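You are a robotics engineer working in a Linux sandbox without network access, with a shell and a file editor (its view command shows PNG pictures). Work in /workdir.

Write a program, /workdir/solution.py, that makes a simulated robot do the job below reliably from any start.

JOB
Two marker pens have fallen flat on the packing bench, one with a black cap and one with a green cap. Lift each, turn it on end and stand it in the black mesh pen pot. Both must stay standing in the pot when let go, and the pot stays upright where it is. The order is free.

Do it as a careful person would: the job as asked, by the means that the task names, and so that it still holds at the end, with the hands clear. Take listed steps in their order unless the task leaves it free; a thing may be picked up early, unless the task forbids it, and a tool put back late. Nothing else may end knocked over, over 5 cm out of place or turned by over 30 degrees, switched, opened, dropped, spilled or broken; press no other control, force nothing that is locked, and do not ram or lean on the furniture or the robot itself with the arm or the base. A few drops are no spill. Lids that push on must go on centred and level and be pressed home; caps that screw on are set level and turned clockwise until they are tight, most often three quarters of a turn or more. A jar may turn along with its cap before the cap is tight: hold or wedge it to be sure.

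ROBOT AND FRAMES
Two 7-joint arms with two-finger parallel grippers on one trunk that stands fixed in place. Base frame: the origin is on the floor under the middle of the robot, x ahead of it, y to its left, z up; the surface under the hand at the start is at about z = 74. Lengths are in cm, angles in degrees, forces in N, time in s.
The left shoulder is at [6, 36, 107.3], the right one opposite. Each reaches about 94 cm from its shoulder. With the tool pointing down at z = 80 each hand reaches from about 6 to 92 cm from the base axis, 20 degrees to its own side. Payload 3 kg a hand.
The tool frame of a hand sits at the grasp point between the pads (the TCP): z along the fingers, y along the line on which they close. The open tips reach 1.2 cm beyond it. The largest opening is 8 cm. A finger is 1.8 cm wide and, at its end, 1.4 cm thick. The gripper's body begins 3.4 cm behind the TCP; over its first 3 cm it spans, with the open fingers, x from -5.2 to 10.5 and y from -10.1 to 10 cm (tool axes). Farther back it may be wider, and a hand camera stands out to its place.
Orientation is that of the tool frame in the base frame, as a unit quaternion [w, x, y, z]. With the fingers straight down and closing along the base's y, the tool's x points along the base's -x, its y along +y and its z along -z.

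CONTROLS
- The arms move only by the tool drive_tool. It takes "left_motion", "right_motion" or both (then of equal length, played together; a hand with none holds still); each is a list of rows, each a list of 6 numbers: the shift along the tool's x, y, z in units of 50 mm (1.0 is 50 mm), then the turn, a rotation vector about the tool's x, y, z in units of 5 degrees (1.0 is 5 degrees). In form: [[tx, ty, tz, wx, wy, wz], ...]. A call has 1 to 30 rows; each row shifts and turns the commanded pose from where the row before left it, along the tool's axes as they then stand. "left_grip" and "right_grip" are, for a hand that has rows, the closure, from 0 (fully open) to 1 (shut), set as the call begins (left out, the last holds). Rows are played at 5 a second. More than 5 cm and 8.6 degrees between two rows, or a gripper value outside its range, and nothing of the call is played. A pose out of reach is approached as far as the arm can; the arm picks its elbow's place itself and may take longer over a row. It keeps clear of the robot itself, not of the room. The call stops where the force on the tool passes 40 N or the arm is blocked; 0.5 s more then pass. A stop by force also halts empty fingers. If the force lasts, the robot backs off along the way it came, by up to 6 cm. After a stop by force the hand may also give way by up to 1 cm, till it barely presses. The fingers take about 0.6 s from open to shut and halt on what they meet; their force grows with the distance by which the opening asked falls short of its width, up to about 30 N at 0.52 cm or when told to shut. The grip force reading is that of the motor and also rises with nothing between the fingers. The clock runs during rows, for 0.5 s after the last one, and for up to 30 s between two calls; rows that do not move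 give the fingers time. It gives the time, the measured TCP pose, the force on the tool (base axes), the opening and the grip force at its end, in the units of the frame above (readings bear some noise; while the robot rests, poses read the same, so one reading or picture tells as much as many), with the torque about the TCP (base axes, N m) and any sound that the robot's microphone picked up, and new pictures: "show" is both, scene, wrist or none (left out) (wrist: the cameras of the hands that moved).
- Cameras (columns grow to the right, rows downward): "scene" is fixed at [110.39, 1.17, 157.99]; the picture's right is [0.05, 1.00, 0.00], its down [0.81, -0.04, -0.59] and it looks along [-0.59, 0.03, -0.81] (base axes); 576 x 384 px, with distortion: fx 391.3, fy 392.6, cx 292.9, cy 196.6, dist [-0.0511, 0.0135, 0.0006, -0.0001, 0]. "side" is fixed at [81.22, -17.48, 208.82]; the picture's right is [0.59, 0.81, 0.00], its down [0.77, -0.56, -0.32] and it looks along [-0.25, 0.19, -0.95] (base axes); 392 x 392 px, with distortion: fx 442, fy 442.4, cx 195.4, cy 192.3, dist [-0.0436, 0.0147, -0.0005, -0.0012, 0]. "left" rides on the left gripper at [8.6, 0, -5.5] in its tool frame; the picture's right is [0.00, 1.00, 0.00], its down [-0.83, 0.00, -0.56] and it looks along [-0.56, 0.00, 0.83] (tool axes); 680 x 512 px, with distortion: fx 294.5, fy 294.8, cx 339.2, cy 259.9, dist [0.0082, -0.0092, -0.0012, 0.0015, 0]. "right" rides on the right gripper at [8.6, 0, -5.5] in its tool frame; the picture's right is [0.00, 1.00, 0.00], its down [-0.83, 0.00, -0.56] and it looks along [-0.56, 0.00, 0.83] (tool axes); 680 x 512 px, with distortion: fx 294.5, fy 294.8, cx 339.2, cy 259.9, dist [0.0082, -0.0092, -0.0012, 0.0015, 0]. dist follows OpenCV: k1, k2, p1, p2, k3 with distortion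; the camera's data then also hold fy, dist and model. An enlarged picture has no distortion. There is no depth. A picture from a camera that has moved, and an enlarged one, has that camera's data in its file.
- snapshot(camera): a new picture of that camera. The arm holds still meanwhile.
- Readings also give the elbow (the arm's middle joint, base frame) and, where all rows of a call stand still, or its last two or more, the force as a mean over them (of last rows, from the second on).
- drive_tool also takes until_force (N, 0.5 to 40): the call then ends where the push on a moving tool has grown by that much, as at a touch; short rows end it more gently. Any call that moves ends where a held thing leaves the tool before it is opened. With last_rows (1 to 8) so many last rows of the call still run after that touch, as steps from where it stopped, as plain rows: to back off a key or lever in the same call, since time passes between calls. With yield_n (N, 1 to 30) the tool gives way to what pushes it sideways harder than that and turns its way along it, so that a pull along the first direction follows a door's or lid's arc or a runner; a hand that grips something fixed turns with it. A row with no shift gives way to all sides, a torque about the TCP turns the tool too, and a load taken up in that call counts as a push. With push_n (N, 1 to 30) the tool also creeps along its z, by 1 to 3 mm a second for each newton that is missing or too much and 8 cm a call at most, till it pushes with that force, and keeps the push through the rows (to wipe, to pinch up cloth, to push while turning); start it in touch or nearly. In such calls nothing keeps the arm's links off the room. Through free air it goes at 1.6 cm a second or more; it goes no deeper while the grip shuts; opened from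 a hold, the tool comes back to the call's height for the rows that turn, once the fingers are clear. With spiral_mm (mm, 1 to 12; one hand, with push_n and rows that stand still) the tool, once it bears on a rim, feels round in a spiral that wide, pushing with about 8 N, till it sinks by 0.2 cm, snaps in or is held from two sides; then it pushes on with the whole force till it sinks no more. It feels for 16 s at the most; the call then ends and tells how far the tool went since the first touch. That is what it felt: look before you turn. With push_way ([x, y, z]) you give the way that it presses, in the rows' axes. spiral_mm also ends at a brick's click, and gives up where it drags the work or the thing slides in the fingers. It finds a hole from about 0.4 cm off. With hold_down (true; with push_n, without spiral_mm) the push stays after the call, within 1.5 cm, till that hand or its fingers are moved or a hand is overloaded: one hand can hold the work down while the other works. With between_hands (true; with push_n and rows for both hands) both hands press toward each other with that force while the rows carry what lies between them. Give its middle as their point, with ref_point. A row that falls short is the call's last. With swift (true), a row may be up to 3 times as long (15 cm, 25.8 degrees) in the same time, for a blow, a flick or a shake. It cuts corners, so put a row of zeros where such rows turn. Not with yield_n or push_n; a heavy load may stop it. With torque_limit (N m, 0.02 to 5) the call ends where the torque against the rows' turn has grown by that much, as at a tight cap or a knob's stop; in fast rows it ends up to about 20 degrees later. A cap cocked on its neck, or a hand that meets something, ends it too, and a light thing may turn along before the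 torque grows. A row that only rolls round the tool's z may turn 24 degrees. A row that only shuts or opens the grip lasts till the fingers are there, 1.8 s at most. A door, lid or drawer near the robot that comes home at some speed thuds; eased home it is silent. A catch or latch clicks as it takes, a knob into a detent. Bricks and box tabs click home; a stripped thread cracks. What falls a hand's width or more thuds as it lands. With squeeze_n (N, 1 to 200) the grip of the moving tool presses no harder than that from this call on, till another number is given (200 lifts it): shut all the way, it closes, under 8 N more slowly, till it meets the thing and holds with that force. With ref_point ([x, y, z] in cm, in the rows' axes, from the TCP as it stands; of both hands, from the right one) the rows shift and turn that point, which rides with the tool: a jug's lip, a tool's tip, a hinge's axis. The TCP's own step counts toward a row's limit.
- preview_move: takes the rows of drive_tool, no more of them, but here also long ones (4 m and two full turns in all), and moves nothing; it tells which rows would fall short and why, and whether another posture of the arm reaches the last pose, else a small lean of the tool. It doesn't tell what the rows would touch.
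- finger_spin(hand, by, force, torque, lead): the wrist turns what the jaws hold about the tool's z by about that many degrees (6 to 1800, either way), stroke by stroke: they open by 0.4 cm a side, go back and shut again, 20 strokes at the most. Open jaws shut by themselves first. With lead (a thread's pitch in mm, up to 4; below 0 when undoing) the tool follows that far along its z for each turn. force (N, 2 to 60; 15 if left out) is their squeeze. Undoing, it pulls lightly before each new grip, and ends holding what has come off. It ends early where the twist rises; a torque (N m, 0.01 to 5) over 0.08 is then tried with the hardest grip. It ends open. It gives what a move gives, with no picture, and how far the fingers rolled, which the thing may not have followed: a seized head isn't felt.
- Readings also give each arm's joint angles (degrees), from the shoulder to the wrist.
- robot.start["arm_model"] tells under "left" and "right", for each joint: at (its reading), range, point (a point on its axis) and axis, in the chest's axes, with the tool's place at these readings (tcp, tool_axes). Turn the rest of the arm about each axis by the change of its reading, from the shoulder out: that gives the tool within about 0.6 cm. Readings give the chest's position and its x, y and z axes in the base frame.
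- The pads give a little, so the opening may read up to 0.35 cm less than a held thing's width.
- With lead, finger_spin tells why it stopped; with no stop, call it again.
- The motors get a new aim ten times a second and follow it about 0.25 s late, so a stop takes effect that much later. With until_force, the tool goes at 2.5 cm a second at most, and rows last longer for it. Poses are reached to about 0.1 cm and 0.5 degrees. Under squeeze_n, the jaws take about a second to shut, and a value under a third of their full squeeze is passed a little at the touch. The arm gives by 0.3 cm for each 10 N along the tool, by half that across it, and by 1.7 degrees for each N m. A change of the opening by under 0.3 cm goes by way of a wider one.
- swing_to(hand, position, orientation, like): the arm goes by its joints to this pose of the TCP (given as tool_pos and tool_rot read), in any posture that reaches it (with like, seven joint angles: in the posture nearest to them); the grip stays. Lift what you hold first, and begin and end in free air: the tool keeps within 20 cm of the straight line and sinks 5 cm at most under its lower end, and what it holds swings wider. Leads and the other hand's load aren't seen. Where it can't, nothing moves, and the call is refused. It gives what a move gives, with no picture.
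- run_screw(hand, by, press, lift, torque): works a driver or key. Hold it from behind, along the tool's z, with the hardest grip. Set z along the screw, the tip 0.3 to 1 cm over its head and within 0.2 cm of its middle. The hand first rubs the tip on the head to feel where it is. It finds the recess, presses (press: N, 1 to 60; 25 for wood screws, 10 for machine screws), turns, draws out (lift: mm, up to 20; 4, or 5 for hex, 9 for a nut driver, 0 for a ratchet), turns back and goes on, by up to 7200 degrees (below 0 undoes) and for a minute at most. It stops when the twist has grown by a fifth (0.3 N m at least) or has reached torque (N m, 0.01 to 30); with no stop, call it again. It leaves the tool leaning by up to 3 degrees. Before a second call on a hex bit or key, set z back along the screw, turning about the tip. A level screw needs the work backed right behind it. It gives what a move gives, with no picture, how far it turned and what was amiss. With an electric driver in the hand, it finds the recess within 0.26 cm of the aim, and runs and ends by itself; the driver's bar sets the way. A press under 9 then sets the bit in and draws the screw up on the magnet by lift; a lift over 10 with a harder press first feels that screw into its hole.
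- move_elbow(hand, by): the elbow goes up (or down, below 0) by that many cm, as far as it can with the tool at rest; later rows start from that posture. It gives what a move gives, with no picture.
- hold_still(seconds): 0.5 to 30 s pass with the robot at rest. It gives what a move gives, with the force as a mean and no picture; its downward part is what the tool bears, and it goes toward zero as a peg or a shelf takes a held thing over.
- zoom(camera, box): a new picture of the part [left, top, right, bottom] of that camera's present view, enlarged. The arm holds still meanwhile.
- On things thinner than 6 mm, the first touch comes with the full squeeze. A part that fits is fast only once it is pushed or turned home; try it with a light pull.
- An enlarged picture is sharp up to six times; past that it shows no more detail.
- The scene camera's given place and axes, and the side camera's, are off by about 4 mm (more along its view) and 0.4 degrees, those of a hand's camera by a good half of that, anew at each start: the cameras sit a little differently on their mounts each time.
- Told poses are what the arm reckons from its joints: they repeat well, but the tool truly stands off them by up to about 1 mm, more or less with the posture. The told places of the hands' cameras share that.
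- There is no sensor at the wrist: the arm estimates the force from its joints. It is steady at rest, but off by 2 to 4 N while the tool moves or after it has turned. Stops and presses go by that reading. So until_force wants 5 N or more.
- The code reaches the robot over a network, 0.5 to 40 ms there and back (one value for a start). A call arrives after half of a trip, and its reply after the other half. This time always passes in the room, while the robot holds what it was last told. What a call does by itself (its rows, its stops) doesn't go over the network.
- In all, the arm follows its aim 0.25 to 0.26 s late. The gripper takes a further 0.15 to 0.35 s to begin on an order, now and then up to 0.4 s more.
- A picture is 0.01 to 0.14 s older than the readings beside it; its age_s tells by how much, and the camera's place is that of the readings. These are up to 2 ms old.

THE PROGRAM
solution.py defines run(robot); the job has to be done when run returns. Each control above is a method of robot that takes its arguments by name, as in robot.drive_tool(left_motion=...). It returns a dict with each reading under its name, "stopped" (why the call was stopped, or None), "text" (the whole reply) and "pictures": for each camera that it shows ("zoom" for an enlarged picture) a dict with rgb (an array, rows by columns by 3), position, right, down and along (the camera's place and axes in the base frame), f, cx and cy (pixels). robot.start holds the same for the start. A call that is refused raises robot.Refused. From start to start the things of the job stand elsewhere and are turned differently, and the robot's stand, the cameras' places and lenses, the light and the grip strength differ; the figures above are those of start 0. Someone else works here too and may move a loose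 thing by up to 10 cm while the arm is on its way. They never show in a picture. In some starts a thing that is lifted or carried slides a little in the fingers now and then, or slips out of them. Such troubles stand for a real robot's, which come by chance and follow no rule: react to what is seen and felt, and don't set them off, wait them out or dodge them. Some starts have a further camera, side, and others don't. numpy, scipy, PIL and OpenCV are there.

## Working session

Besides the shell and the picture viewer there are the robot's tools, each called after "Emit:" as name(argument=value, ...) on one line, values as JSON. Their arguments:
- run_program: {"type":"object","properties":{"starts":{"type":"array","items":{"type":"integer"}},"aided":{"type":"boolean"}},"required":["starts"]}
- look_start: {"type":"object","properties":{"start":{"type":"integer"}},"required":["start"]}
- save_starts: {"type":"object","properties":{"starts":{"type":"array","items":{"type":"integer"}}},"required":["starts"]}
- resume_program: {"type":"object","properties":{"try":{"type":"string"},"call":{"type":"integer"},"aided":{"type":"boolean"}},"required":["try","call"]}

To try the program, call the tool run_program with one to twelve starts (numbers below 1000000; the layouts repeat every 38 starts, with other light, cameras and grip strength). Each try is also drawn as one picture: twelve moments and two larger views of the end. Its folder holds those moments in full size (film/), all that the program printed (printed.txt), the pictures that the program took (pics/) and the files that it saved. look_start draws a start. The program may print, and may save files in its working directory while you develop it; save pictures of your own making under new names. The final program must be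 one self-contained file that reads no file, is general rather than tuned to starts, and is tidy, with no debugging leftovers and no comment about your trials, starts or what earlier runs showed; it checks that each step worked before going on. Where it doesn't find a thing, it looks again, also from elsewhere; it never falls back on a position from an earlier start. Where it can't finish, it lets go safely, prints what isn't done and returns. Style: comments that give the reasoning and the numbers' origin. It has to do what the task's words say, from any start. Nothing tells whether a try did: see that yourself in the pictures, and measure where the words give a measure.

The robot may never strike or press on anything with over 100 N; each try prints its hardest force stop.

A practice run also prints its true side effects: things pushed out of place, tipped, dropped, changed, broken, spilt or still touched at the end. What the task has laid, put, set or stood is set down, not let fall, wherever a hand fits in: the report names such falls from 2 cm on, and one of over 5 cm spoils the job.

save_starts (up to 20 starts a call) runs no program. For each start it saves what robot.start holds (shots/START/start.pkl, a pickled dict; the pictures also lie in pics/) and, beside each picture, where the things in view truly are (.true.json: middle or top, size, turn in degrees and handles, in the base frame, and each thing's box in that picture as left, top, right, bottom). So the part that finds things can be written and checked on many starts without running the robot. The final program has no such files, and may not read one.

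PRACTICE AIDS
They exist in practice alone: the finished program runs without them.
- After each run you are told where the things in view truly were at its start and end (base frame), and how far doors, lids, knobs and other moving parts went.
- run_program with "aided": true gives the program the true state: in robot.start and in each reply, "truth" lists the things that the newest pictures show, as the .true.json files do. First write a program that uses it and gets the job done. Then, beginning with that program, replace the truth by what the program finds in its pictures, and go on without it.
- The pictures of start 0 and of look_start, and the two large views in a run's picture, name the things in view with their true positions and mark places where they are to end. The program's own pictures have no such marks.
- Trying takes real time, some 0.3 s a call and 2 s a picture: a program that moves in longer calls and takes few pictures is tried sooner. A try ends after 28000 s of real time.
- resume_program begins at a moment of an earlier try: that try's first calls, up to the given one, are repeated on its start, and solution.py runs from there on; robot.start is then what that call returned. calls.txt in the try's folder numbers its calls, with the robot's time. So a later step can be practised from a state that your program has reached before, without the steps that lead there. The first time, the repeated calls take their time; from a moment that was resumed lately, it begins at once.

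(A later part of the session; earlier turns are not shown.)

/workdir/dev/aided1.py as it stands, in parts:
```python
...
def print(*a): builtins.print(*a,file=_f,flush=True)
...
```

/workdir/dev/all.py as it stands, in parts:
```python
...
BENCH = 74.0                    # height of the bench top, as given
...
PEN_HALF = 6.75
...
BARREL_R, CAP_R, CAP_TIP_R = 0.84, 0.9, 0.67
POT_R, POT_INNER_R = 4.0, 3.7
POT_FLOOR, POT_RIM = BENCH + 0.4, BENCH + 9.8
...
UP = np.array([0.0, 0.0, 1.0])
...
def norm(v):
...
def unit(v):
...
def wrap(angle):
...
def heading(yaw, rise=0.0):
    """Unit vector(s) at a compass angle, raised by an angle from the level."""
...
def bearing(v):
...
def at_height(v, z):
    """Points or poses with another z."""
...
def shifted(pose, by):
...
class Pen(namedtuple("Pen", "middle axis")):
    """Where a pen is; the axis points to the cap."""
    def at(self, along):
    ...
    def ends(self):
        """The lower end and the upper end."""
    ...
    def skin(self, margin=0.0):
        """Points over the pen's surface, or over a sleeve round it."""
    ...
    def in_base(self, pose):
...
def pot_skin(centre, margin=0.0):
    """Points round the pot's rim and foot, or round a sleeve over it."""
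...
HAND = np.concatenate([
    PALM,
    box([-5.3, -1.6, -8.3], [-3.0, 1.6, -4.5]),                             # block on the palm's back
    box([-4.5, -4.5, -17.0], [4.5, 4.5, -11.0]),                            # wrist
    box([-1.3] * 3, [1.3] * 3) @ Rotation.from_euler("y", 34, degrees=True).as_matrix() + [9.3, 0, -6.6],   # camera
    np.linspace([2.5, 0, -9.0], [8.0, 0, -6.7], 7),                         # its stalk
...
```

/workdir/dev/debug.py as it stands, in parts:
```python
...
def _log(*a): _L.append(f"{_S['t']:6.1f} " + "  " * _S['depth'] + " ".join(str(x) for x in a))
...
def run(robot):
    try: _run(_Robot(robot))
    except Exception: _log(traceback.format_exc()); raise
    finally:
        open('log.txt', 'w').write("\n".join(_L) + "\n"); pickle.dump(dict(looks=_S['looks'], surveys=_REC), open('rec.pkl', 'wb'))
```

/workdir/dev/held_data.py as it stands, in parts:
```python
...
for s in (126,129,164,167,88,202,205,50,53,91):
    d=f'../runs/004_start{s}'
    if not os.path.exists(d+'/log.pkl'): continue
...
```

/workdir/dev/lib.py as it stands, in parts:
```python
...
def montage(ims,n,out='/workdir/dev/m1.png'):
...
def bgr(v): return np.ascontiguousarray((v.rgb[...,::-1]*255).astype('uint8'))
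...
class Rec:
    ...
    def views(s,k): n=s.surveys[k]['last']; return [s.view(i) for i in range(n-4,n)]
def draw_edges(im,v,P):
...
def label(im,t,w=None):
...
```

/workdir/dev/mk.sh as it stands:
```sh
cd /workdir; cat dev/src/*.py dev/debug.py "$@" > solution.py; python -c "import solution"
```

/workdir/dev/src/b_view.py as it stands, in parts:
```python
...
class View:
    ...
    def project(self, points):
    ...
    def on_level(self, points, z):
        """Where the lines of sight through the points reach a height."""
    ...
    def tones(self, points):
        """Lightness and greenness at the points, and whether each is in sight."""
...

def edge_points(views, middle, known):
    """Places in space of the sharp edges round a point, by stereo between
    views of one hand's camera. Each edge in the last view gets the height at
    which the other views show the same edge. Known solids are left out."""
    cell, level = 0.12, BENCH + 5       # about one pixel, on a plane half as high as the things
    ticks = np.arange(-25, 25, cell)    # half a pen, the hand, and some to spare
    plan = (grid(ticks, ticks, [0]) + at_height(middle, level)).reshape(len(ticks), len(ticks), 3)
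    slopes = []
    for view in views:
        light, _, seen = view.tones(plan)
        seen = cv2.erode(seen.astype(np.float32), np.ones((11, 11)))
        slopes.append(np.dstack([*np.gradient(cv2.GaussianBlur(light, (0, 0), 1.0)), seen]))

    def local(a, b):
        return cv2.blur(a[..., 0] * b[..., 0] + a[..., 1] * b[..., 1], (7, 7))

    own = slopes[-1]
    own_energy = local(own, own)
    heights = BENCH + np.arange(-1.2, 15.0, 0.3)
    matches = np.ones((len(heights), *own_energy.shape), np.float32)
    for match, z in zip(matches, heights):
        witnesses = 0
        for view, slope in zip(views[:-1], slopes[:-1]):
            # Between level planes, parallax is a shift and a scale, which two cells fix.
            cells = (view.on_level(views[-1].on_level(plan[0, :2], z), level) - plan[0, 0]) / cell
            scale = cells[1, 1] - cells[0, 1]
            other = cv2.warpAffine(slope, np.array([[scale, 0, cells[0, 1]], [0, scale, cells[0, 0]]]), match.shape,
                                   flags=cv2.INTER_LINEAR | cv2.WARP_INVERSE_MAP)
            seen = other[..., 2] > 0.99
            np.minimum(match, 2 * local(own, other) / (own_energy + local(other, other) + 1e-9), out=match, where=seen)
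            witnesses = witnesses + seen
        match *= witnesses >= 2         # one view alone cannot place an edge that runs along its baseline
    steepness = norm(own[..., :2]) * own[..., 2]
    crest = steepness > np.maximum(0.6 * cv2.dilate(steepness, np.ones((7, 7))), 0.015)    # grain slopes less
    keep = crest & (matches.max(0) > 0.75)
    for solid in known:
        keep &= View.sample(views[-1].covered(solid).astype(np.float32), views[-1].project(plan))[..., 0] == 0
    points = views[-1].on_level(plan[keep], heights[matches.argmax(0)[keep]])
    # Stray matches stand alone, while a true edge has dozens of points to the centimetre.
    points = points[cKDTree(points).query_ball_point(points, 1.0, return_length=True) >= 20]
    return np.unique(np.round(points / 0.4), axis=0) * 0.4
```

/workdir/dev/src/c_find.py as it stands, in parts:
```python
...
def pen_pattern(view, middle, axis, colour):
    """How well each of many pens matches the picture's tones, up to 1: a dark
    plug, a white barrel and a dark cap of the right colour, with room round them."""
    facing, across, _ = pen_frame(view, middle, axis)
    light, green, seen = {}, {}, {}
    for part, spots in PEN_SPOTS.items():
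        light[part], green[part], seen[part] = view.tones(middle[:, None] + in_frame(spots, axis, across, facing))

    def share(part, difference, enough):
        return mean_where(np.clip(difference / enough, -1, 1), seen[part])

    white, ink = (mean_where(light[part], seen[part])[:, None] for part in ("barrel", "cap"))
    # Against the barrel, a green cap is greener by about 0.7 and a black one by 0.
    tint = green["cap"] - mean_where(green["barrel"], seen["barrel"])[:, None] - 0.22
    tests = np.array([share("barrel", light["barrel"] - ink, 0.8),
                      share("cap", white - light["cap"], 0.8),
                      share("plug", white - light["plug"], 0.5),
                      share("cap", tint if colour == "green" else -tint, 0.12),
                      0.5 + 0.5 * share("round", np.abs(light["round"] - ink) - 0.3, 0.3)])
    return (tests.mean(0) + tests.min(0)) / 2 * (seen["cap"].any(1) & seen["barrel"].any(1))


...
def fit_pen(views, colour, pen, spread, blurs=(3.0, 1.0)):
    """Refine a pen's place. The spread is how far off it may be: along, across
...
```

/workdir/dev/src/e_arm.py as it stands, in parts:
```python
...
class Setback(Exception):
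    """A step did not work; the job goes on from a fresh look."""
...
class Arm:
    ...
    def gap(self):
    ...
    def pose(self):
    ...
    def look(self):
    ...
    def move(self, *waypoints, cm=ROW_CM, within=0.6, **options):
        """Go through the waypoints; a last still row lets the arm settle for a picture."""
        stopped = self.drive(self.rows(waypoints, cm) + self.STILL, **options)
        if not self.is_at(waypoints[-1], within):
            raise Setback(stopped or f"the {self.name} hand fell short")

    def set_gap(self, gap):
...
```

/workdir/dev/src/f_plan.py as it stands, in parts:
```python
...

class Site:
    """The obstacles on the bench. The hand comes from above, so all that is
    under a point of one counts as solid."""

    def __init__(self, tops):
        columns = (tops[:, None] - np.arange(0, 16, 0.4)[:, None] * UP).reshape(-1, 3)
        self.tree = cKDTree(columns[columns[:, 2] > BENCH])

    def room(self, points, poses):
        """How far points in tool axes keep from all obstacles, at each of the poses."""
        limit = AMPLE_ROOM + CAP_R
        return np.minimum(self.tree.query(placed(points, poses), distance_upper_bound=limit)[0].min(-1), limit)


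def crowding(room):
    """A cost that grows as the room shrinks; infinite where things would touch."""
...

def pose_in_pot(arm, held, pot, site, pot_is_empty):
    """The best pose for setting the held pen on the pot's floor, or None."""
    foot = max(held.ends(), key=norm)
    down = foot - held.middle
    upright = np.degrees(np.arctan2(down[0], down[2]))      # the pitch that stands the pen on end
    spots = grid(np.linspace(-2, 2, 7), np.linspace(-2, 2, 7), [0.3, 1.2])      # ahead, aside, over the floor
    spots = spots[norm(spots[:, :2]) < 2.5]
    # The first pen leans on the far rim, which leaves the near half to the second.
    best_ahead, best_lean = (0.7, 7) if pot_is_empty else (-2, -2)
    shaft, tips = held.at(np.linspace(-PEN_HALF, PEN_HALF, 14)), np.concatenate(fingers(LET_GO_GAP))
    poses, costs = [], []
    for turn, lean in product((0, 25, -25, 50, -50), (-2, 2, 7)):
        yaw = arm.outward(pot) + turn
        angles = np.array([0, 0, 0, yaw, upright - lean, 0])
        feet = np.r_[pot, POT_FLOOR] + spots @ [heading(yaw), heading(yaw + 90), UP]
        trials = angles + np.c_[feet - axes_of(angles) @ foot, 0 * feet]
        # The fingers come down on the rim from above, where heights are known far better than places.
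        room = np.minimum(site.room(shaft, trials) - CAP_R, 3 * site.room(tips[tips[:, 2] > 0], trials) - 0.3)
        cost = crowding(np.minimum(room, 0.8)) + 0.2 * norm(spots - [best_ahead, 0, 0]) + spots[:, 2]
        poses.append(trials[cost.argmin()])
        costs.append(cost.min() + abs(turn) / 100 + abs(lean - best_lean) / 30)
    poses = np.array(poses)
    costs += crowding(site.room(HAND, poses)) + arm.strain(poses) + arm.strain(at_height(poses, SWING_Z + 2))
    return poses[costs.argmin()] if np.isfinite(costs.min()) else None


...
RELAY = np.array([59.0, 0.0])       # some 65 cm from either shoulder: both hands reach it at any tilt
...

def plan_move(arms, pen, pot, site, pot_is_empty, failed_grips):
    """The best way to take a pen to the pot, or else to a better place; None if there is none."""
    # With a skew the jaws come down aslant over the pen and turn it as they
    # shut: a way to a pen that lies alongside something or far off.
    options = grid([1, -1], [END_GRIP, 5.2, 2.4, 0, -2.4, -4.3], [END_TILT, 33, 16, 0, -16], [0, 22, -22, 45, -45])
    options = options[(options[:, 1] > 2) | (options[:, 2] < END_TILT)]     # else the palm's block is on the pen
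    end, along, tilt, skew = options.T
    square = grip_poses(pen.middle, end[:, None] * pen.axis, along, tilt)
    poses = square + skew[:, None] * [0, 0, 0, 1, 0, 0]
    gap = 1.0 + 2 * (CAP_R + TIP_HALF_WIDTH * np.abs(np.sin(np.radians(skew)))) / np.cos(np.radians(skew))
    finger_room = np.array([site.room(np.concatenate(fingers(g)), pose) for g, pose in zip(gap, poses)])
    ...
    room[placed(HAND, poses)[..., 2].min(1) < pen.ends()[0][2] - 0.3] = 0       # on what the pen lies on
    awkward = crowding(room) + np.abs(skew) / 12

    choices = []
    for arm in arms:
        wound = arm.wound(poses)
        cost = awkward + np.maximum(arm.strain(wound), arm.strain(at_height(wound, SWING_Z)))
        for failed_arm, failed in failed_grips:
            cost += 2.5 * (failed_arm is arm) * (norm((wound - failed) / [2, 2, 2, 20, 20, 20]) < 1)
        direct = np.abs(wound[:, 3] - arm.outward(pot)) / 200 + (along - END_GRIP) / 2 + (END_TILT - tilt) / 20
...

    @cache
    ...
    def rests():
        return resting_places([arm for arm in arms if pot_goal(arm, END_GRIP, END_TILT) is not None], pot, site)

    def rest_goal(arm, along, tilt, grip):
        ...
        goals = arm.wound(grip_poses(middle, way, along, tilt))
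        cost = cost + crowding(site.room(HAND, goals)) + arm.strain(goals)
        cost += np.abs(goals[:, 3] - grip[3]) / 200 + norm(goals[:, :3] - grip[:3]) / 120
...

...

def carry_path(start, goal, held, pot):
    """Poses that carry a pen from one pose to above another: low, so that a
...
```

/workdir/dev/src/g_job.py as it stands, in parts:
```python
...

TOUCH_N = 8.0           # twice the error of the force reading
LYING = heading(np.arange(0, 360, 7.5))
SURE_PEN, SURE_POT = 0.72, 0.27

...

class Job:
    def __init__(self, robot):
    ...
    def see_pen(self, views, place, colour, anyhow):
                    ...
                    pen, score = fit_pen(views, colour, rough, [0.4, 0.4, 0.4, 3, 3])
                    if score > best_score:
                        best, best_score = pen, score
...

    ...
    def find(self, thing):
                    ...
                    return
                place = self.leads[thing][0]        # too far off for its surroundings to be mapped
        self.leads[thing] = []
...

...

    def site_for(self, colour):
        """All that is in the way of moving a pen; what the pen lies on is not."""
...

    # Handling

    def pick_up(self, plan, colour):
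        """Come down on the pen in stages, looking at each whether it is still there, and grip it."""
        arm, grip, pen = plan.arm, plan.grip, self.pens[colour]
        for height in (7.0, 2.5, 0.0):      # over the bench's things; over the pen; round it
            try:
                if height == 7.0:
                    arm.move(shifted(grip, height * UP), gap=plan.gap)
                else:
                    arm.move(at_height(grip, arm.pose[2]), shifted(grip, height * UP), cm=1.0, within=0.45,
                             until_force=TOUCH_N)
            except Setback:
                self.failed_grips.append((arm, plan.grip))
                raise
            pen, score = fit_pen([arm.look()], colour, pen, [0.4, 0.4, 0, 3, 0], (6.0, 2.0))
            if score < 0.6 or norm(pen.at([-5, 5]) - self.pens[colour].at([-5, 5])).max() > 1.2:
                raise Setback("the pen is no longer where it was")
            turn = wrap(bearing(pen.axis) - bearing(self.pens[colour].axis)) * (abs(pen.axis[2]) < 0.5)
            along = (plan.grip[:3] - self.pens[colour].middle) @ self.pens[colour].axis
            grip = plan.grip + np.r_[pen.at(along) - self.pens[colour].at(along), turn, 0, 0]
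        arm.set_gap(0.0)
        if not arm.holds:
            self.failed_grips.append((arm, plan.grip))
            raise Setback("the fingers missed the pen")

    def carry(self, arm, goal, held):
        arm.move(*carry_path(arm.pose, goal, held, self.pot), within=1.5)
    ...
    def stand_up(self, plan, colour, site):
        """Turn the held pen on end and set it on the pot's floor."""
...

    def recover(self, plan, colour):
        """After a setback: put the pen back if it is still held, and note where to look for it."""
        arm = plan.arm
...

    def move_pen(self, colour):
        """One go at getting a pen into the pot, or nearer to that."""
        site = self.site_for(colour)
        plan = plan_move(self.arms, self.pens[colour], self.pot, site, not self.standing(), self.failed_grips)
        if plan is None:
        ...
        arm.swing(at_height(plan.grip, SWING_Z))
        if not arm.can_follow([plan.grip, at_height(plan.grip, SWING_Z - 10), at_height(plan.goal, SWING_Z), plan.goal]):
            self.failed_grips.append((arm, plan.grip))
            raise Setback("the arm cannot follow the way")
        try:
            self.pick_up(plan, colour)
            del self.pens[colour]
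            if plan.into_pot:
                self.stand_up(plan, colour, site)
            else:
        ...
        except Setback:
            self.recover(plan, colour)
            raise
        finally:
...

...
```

View /workdir/dev/m1.png

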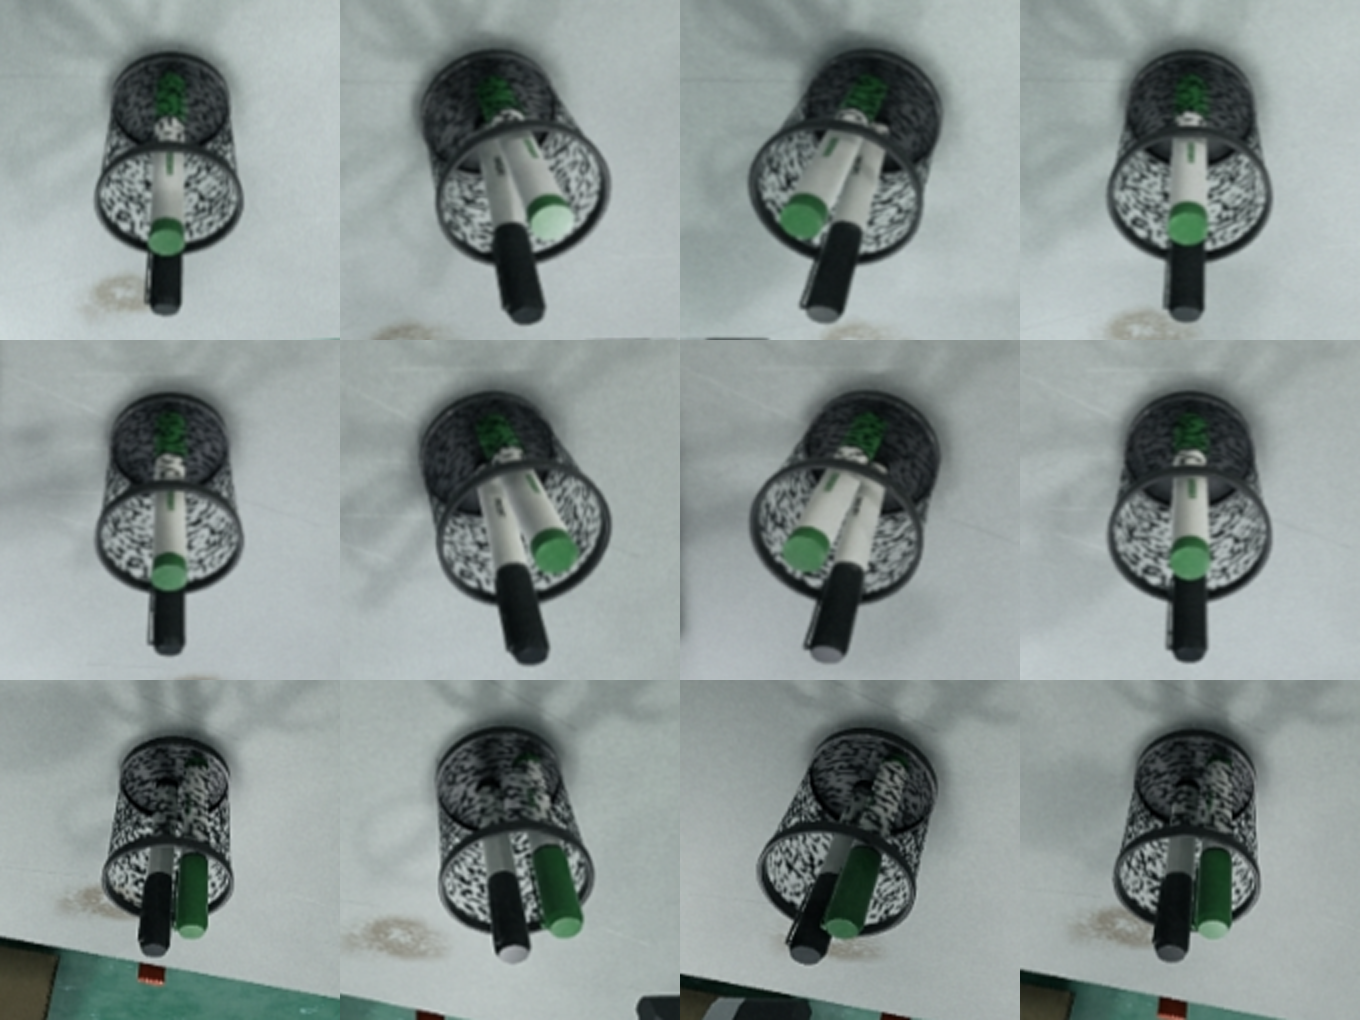

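```bash
cd /workdir/dev; cat >> lib.py <<'E'
def layout_boxes(start,truth=()):
    """true boxes (cx,cy,hx,hy,yaw,top) of platform, display, carton"""
    T=list(truth or [])
    if not T:
        for f in glob.glob(f'/workdir/shots/{start%38}/pics/*.true.json'): T+=json.load(open(f))['things']
    B={}
    for t in T:
        if t['name']=='tare button':
            x,y=t['centre'][:2]; B['plat']=(x+19.45,y+7.5,16,16,0,80); B['disp']=(x+.3,y+7.5,3.4,10.5,0,77.8)
        if t['name']=='small box lid': x,y=t['centre'][:2]; B['box']=(x+2.15,y-.1,7.45,10,-2,81)
    return B
def box_dist(P,b):
    d=(P[:,:2]-b[:2])@np.array([heading(b[4])[:2],heading(b[4]+90)[:2]]).T
    return norm(np.c_[np.maximum(abs(d)-b[2:4],0),np.maximum(P[:,2]-b[5],0)])
def box_outline(b):
    c=np.array([[1,1],[1,-1],[-1,-1],[-1,1],[1,1]])*b[2:4]
    p=np.concatenate([np.linspace(u,v,int(norm(u-v)*2)) for u,v in zip(c,c[1:])])@np.array([heading(b[4])[:2],heading(b[4]+90)[:2]])+b[:2]
    return np.c_[p,0*p[:,0]+b[5]]
E
cat > t_stereo2.py <<'E'
from lib import *
tot=[];ims=[]
for run in sorted(glob.glob('../runs/'+sys.argv[1])):
    r=Rec(os.path.basename(run)); s=int(run.split('start')[1]); done=[]
    B=layout_boxes(s,[t for l in r.looks for t in l['truth'] or []])
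    for k,S in enumerate(r.surveys):
        if any(norm(S['place']-p)<3 for p in done): continue
        done.append(S['place']); V=r.views(k)
        known=[Pen(*p).skin(.7) for p in S['pens'].values()]+([pot_skin(S['pot'],1.2)] if S['pot'] is not None else [])
        P=edge_points(V,S['place'],[q for q in known if norm(q[0,:2]-S['place'])<40]); P=P[P[:,2]>76.1]
        miss=n=0; M=[]
        for name,b in B.items():
            O=box_outline(b); O=O[norm(O[:,:2]-S['place'])<15]; Q=P[P[:,2]>b[5]-(1.0 if name!='disp' else 2)]
            m=(cKDTree(Q[:,:2]).query(O[:,:2])[0]>1.2) if len(Q) else np.ones(len(O),bool); miss+=m.sum(); n+=len(O); M.append(O[m])
        near=P[norm(P[:,:2]-S['place'])<15]; ph=(np.min([box_dist(near,b) for b in B.values()],0)>1.3).sum()
        tot.append((n,miss,ph))
        if miss>6 or ph>3:
            im=bgr(V[-1]); draw_edges(im,V[-1],P)
            for u in V[-1].project(np.concatenate(M)): cv2.circle(im,tuple(int(k) for k in u),3,(255,0,0),-1)
            ims.append((miss+ph,label(im,f'{s}#{k} n{n} m{miss} p{ph}',400)))
print(len(tot),np.sum(tot,0),len(ims)); 
if ims: montage([i[1] for i in sorted(ims,key=lambda x:-x[0])[:8]],4)
E
python t_stereo2.py '007*'; python - <<'E'
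s=open('src/b_view.py').read()
a=s.index("    matches = np.ones("); b=s.index("    steepness =")
s=s[:a]+'''    matches = np.zeros((len(heights), *own_energy.shape), np.float32)
    for match, z in zip(matches, heights):
        for view, slope in zip(views[:-1], slopes[:-1]):
            # Between level planes, parallax is a shift and a scale, which two cells fix.
            cells = (view.on_level(views[-1].on_level(plan[0, :2], z), level) - plan[0, 0]) / cell
            scale = cells[1, 1] - cells[0, 1]
            other = cv2.warpAffine(slope, np.array([[scale, 0, cells[0, 1]], [0, scale, cells[0, 0]]]), match.shape,
                                   flags=cv2.INTER_LINEAR | cv2.WARP_INVERSE_MAP)
            # Steel changes its brightness with the viewpoint, so a change of contrast counts only in part.
            energy = local(other, other)
            likeness = local(own, other) / (0.7 * np.sqrt(np.abs(own_energy * energy)) + 0.15 * (own_energy + energy) + 1e-5)
            # A view in which the edge is hidden, or stands before something else, has no veto.
            match += np.maximum(likeness, 0.3) / (len(views) - 1)
'''+s[b:]
s=s.replace("slopes.append(np.dstack([*np.gradient(cv2.GaussianBlur(light, (0, 0), 1.0)), seen]))","slopes.append(np.dstack(np.gradient(cv2.GaussianBlur(light, (0, 0), 1.0))) * seen[..., None])").replace("norm(own[..., :2]) * own[..., 2]","norm(own)").replace("matches.max(0) > 0.75","matches.max(0) > 0.62")
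open('src/b_view.py','w').write(s)
E
python t_stereo2.py '007*'
```

```text
27 [298  41  44] 6
27 [298   8 527] 12
```

View /workdir/dev/m1.png

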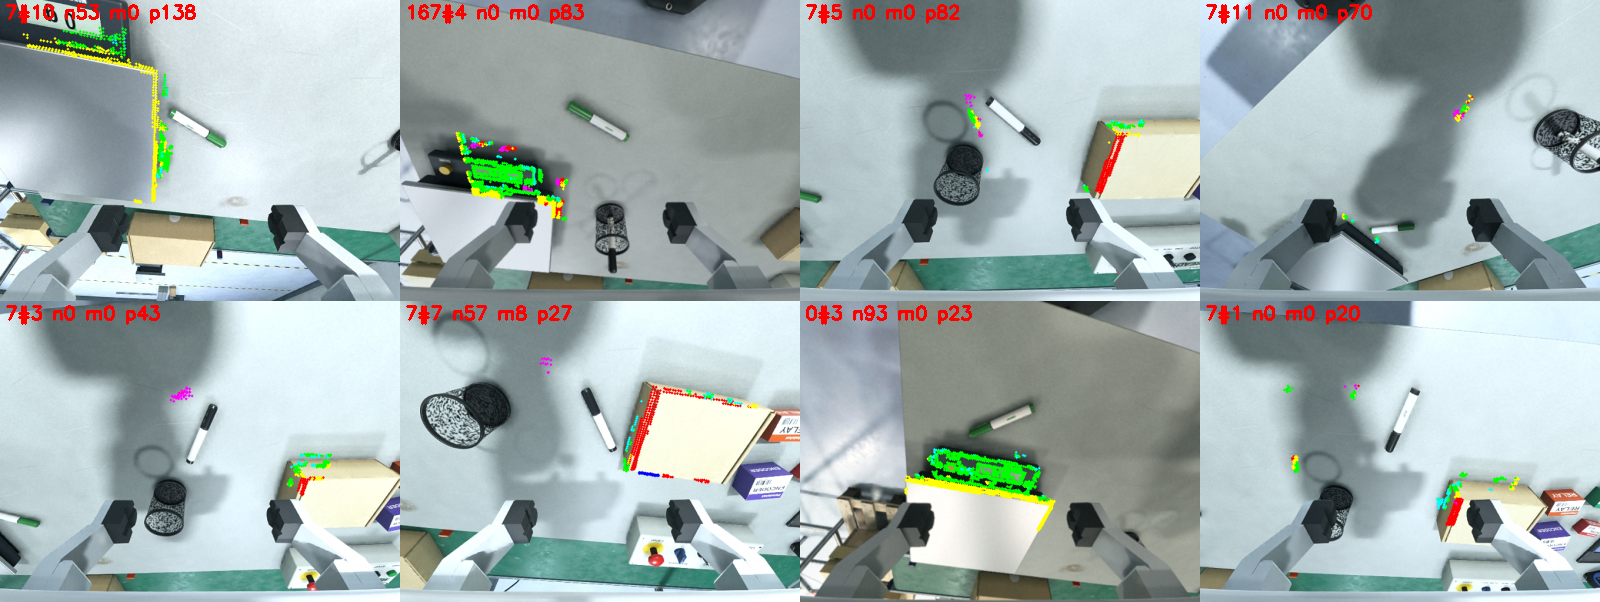

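```bash
cd /workdir/dev; python - <<'E'
s=open('src/b_view.py').read()
s=s.replace('''    keep = crest & (''','''    sharp = steepness > SH * norm(cv2.GaussianBlur(own, (0, 0), 2.5))     # a shadow's edge is soft already
    keep = crest & sharp & (''').replace("> 0.62)","> TH)")
s=s.replace("def edge_points","import os; SH,TH=eval(os.environ.get('P','1.5,.62'))\ndef edge_points")
open('src/b_view.py','w').write(s)
E
for p in 1.3,.62 1.7,.62 ; do (P=$p python t_stereo2.py '007*' | sed "s/^/$p /") & done; wait; for p in 1.5,.7 1.3,.7; do (P=$p python t_stereo2.py '007*'| sed "s/^/$p /") & done; wait;  P=1.5,.62 python t_stereo2.py '007*'
```

```text
1.7,.62 27 [298  90  11] 4
1.3,.62 27 [298   8  20] 2
1.3,.7 27 [298   8   0] 1
1.5,.7 27 [298  67   0] 3
27 [298  67  15] 3
```

View /workdir/dev/m1.png

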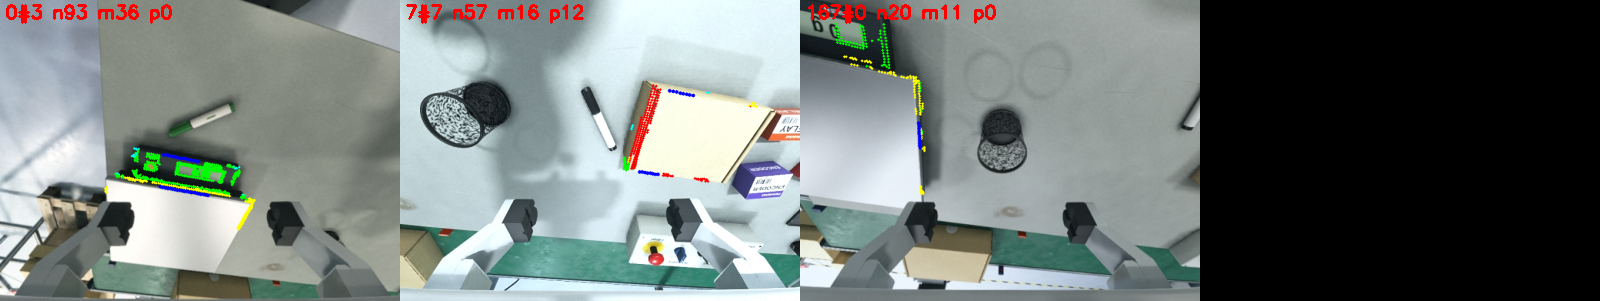

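```bash
cd /workdir/dev; python - <<'E'
def sub(f,*pairs):
    s=open('src/'+f).read()
    for a,b in zip(pairs[::2],pairs[1::2]):
        assert s.count(a)==1,(a,s.count(a)); s=s.replace(a,b)
    open('src/'+f,'w').write(s)
open('ed.py','w').write('''def sub(f,*pairs):
    s=open('/workdir/dev/src/'+f).read()
    for a,b in zip(pairs[::2],pairs[1::2]):
        assert s.count(a)==1,(a,s.count(a)); s=s.replace(a,b)
    open('/workdir/dev/src/'+f,'w').write(s)
def span(f,a,b,new):
    s=open('/workdir/dev/src/'+f).read(); i=s.index(a); j=s.index(b,i) if b else len(s)
    open('/workdir/dev/src/'+f,'w').write(s[:i]+new+s[j:])
''')
from ed import *
sub('b_view.py',"import os; SH,TH=eval(os.environ.get('P','1.5,.62'))\n","","> SH *","> 1.25 *","> TH)","> 0.68)")
sub('c_find.py','''share("plug", white - light["plug"], 0.5),''','''share("plug", white - light["plug"], 0.5) + 0.6 * ~seen["plug"].any(1),''')
span('f_plan.py','class Site:','    def room','''class Site:
    """The obstacles round a free place on the bench. The hand comes from above,
    so all that is under a point of one counts as solid."""

    def __init__(self, place, edges, surfaces):
        # Stereo sees nothing of a plain top, so each edge is taken to have one behind it.
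        edges = edges[norm(edges[:, :2] - place) < 30]
        behind = at_height(unit(edges[:, :2] - place), 0.0)
        tops = np.concatenate([*surfaces, *(edges + depth * behind for depth in (0, 1.5, 3, 4.5, 6))])
        columns = (tops[:, None] - np.arange(0, 16, 0.4)[:, None] * UP).reshape(-1, 3)
        self.tree = cKDTree(columns[columns[:, 2] > BENCH])

''')
sub('f_plan.py',"def plan_move(arms, pen, pot, site, pot_is_empty, failed_grips):\n    \"\"\"The best way to take a pen to the pot, or else to a better place; None if there is none.\"\"\"\n",
'''def plan_move(arms, pen, pot, sites, pot_is_empty, failed_grips):
    """The best way to take a pen to the pot, or else to a better place; None if there is none."""
    site, pot_site, relay_site = sites
''',"pose_in_pot(arm, held, pot, site, pot_is_empty)\n\n","pose_in_pot(arm, held, pot, pot_site, pot_is_empty)\n\n","is not None], pot, site)","is not None], pot, relay_site)","crowding(site.room(HAND, goals))","crowding(relay_site.room(HAND, goals))",
"[2, 2, 2, 20, 20, 20]","[3, 3, 3, 30, 30, 30]")
span('g_job.py','    def site_for','    # Handling','''    def site(self, place, colour, ground=BENCH):
        """What is in the way of moving a pen round a place; nothing is that is lower than the ground there."""
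        others = [pen.skin() for other, pen in self.pens.items() if other != colour]
        wall = [at_height(pot_skin(self.pot, margin), POT_RIM) for margin in (0, POT_R - POT_INNER_R)]
        return Site(place, self.edges[self.edges[:, 2] > ground + 1], wall + others)

''')
span('g_job.py','    def pick_up','    def carry','''    def pick_up(self, plan, colour):
        """Come down on the pen in stages, looking at each whether it is still there, and grip it."""
        arm, surveyed = plan.arm, self.pens[colour]
        along = (plan.grip[:3] - surveyed.middle) @ surveyed.axis

        def corrected_grip():
            view = arm.look()
            pen, score = fit_pen([view], colour, surveyed, [0.4, 0.4, 0, 3, 0], (6.0, 2.0))
            in_sight = view.tones(pen.skin())[2].mean()
            if score < 0.62 * in_sight or norm(pen.at([-5, 5]) - surveyed.at([-5, 5])).max() > 1.2:
                raise Setback("the pen is no longer where it was")
            turn = wrap(bearing(pen.axis) - bearing(surveyed.axis)) * (abs(pen.axis[2]) < 0.5)
            return plan.grip + np.r_[pen.at(along) - surveyed.at(along), turn, 0, 0]

        arm.move(shifted(plan.grip, 7 * UP), gap=plan.gap)      # still over the bench's other things
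        for height in (2.5, 0.0):                               # just over the pen, then round it
            grip = corrected_grip()
            arm.move(at_height(grip, arm.pose[2]), shifted(grip, height * UP), cm=FEEL_CM, within=0.45,
                     until_force=TOUCH_N)
        corrected_grip()
        arm.set_gap(0.0)
        if not arm.holds:
            raise Setback("the fingers missed the pen")

''')
sub('g_job.py',"TOUCH_N = 8.0           # twice the error of the force reading\n","TOUCH_N = 8.0           # twice the error of the force reading\nFEEL_CM = 0.35          # rows this short stop within 0.4 cm of a touch\n",
'''        site = self.site_for(colour)
        plan = plan_move(self.arms, self.pens[colour], self.pot, site,''','''        pen = self.pens[colour]
        sites = [self.site(pen.middle[:2], colour, pen.ends()[0][2] - CAP_R), self.site(self.pot, colour),
                 self.site(RELAY, colour)]
        plan = plan_move(self.arms, pen, self.pot, sites,''',"self.stand_up(plan, colour, site)","self.stand_up(plan, colour, sites[1])",
'''        if not arm.can_follow''','''        self.failed_grips.append((arm, plan.grip))      # until it has worked
        if not arm.can_follow''','''            self.failed_grips.append((arm, plan.grip))
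            raise Setback("the arm cannot''','''            raise Setback("the arm cannot''',"            del self.pens[colour]\n","            self.failed_grips.pop()\n            del self.pens[colour]\n",
"if score > best_score:","if score > best_score and can_be(pen, self.pot):",
"class Job:",'''def can_be(pen, pot):
    """Whether a pen keeps out of the bench and of the pot's wall, within the error of a fit."""
    shaft = pen.at(np.linspace(-PEN_HALF, PEN_HALF, 40))
    in_wall = pot is not None and np.any((np.abs(norm(shaft[:, :2] - pot) - POT_R) < 0.3) & (shaft[:, 2] < POT_RIM - 0.5))
    return shaft[:, 2].min() > BENCH - 0.4 and not in_wall


class Job:''',"SURE_PEN, SURE_POT = 0.72, 0.27","SURE_PEN, SURE_POT = 0.69, 0.27",
"place = self.leads[thing][0] ","place = self.leads[thing][0] ",
'''        finally:
            self.leads[colour] = [plan.held.in_base(arm.pose).middle[:2]]
''','''        self.leads[colour] = [self.pot if plan.into_pot else plan.held.in_base(plan.goal).middle[:2]]
''','''            self.recover(plan, colour)
''','''            self.recover(plan)
            self.leads[colour] = [plan.held.in_base(arm.pose).middle[:2]]
''','def recover(self, plan, colour):\n        """After a setback: put the pen back if it is still held, and note where to look for it."""','def recover(self, plan):\n        """After a setback: put the pen back if it is still held."""')
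sub('e_arm.py','raise Setback(stopped or f"the {self.name} hand fell short")','raise Setback(stopped.split(";")[0] if stopped else f"the {self.name} hand fell short")')
E
cat >> debug.py <<'E'
import builtins
def print(*a):
    _log("PRINT", *a)
    if not str(a[0]).startswith("Starting"): builtins.print(*a)
E
cat > brief.py <<'E'
import sys,glob,re
for d in sorted(glob.glob('/workdir/runs/'+sys.argv[1]),key=lambda d:(d.split('/')[-1][:3],int(d.split('start')[1]))):
    o=[]; stage=''
    for l in open(d+'/log.txt'):
        if 'plan_move' in l:
            m=re.search(r'Plan\((\w)\w+ \[(.*?)\] gap(\S+) pot=(\w)',l); o.append('NOPLAN' if not m else f"{m[1].upper()}{'' if m[4]=='T' else '-relay'}({float(m[2].split()[4]):.0f},{m[3]})".replace('(-42,4.3)',''))
        elif '> pick_up' in l: stage='pick'
        elif '> stand_up' in l: stage='carry'
        elif '> lay_down' in l: stage='lay'
        elif 'pose_in_pot' in l: stage='INSERT'
        elif '> survey' in l: o.append('s')
        elif 'PRINT' in l:
            t=l.split('PRINT ')[1].strip(); t=t.split('pen: ')[-1]
            o.append(f'slip@{stage}' if 'left the tool' in t or 'slipped' in t else 'moved' if 'pen is no longer' in t else 'OK' if t.startswith('Both') else f'[{stage}: {t}]')
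        elif '! find' in l or 'REFUSED' in l or 'Error' in l: o.append('['+l[7:90].strip()+']')
        elif '. drive' in l and 'force on' in l: o.append(f'touch@{stage}')
        elif '. drive' in l and 'blocked' in l: o.append(f'blocked@{stage}')
    print(d.split('/')[-1],' '.join(o)[:600])
E
sh mk.sh
```

```text
(no output)
```

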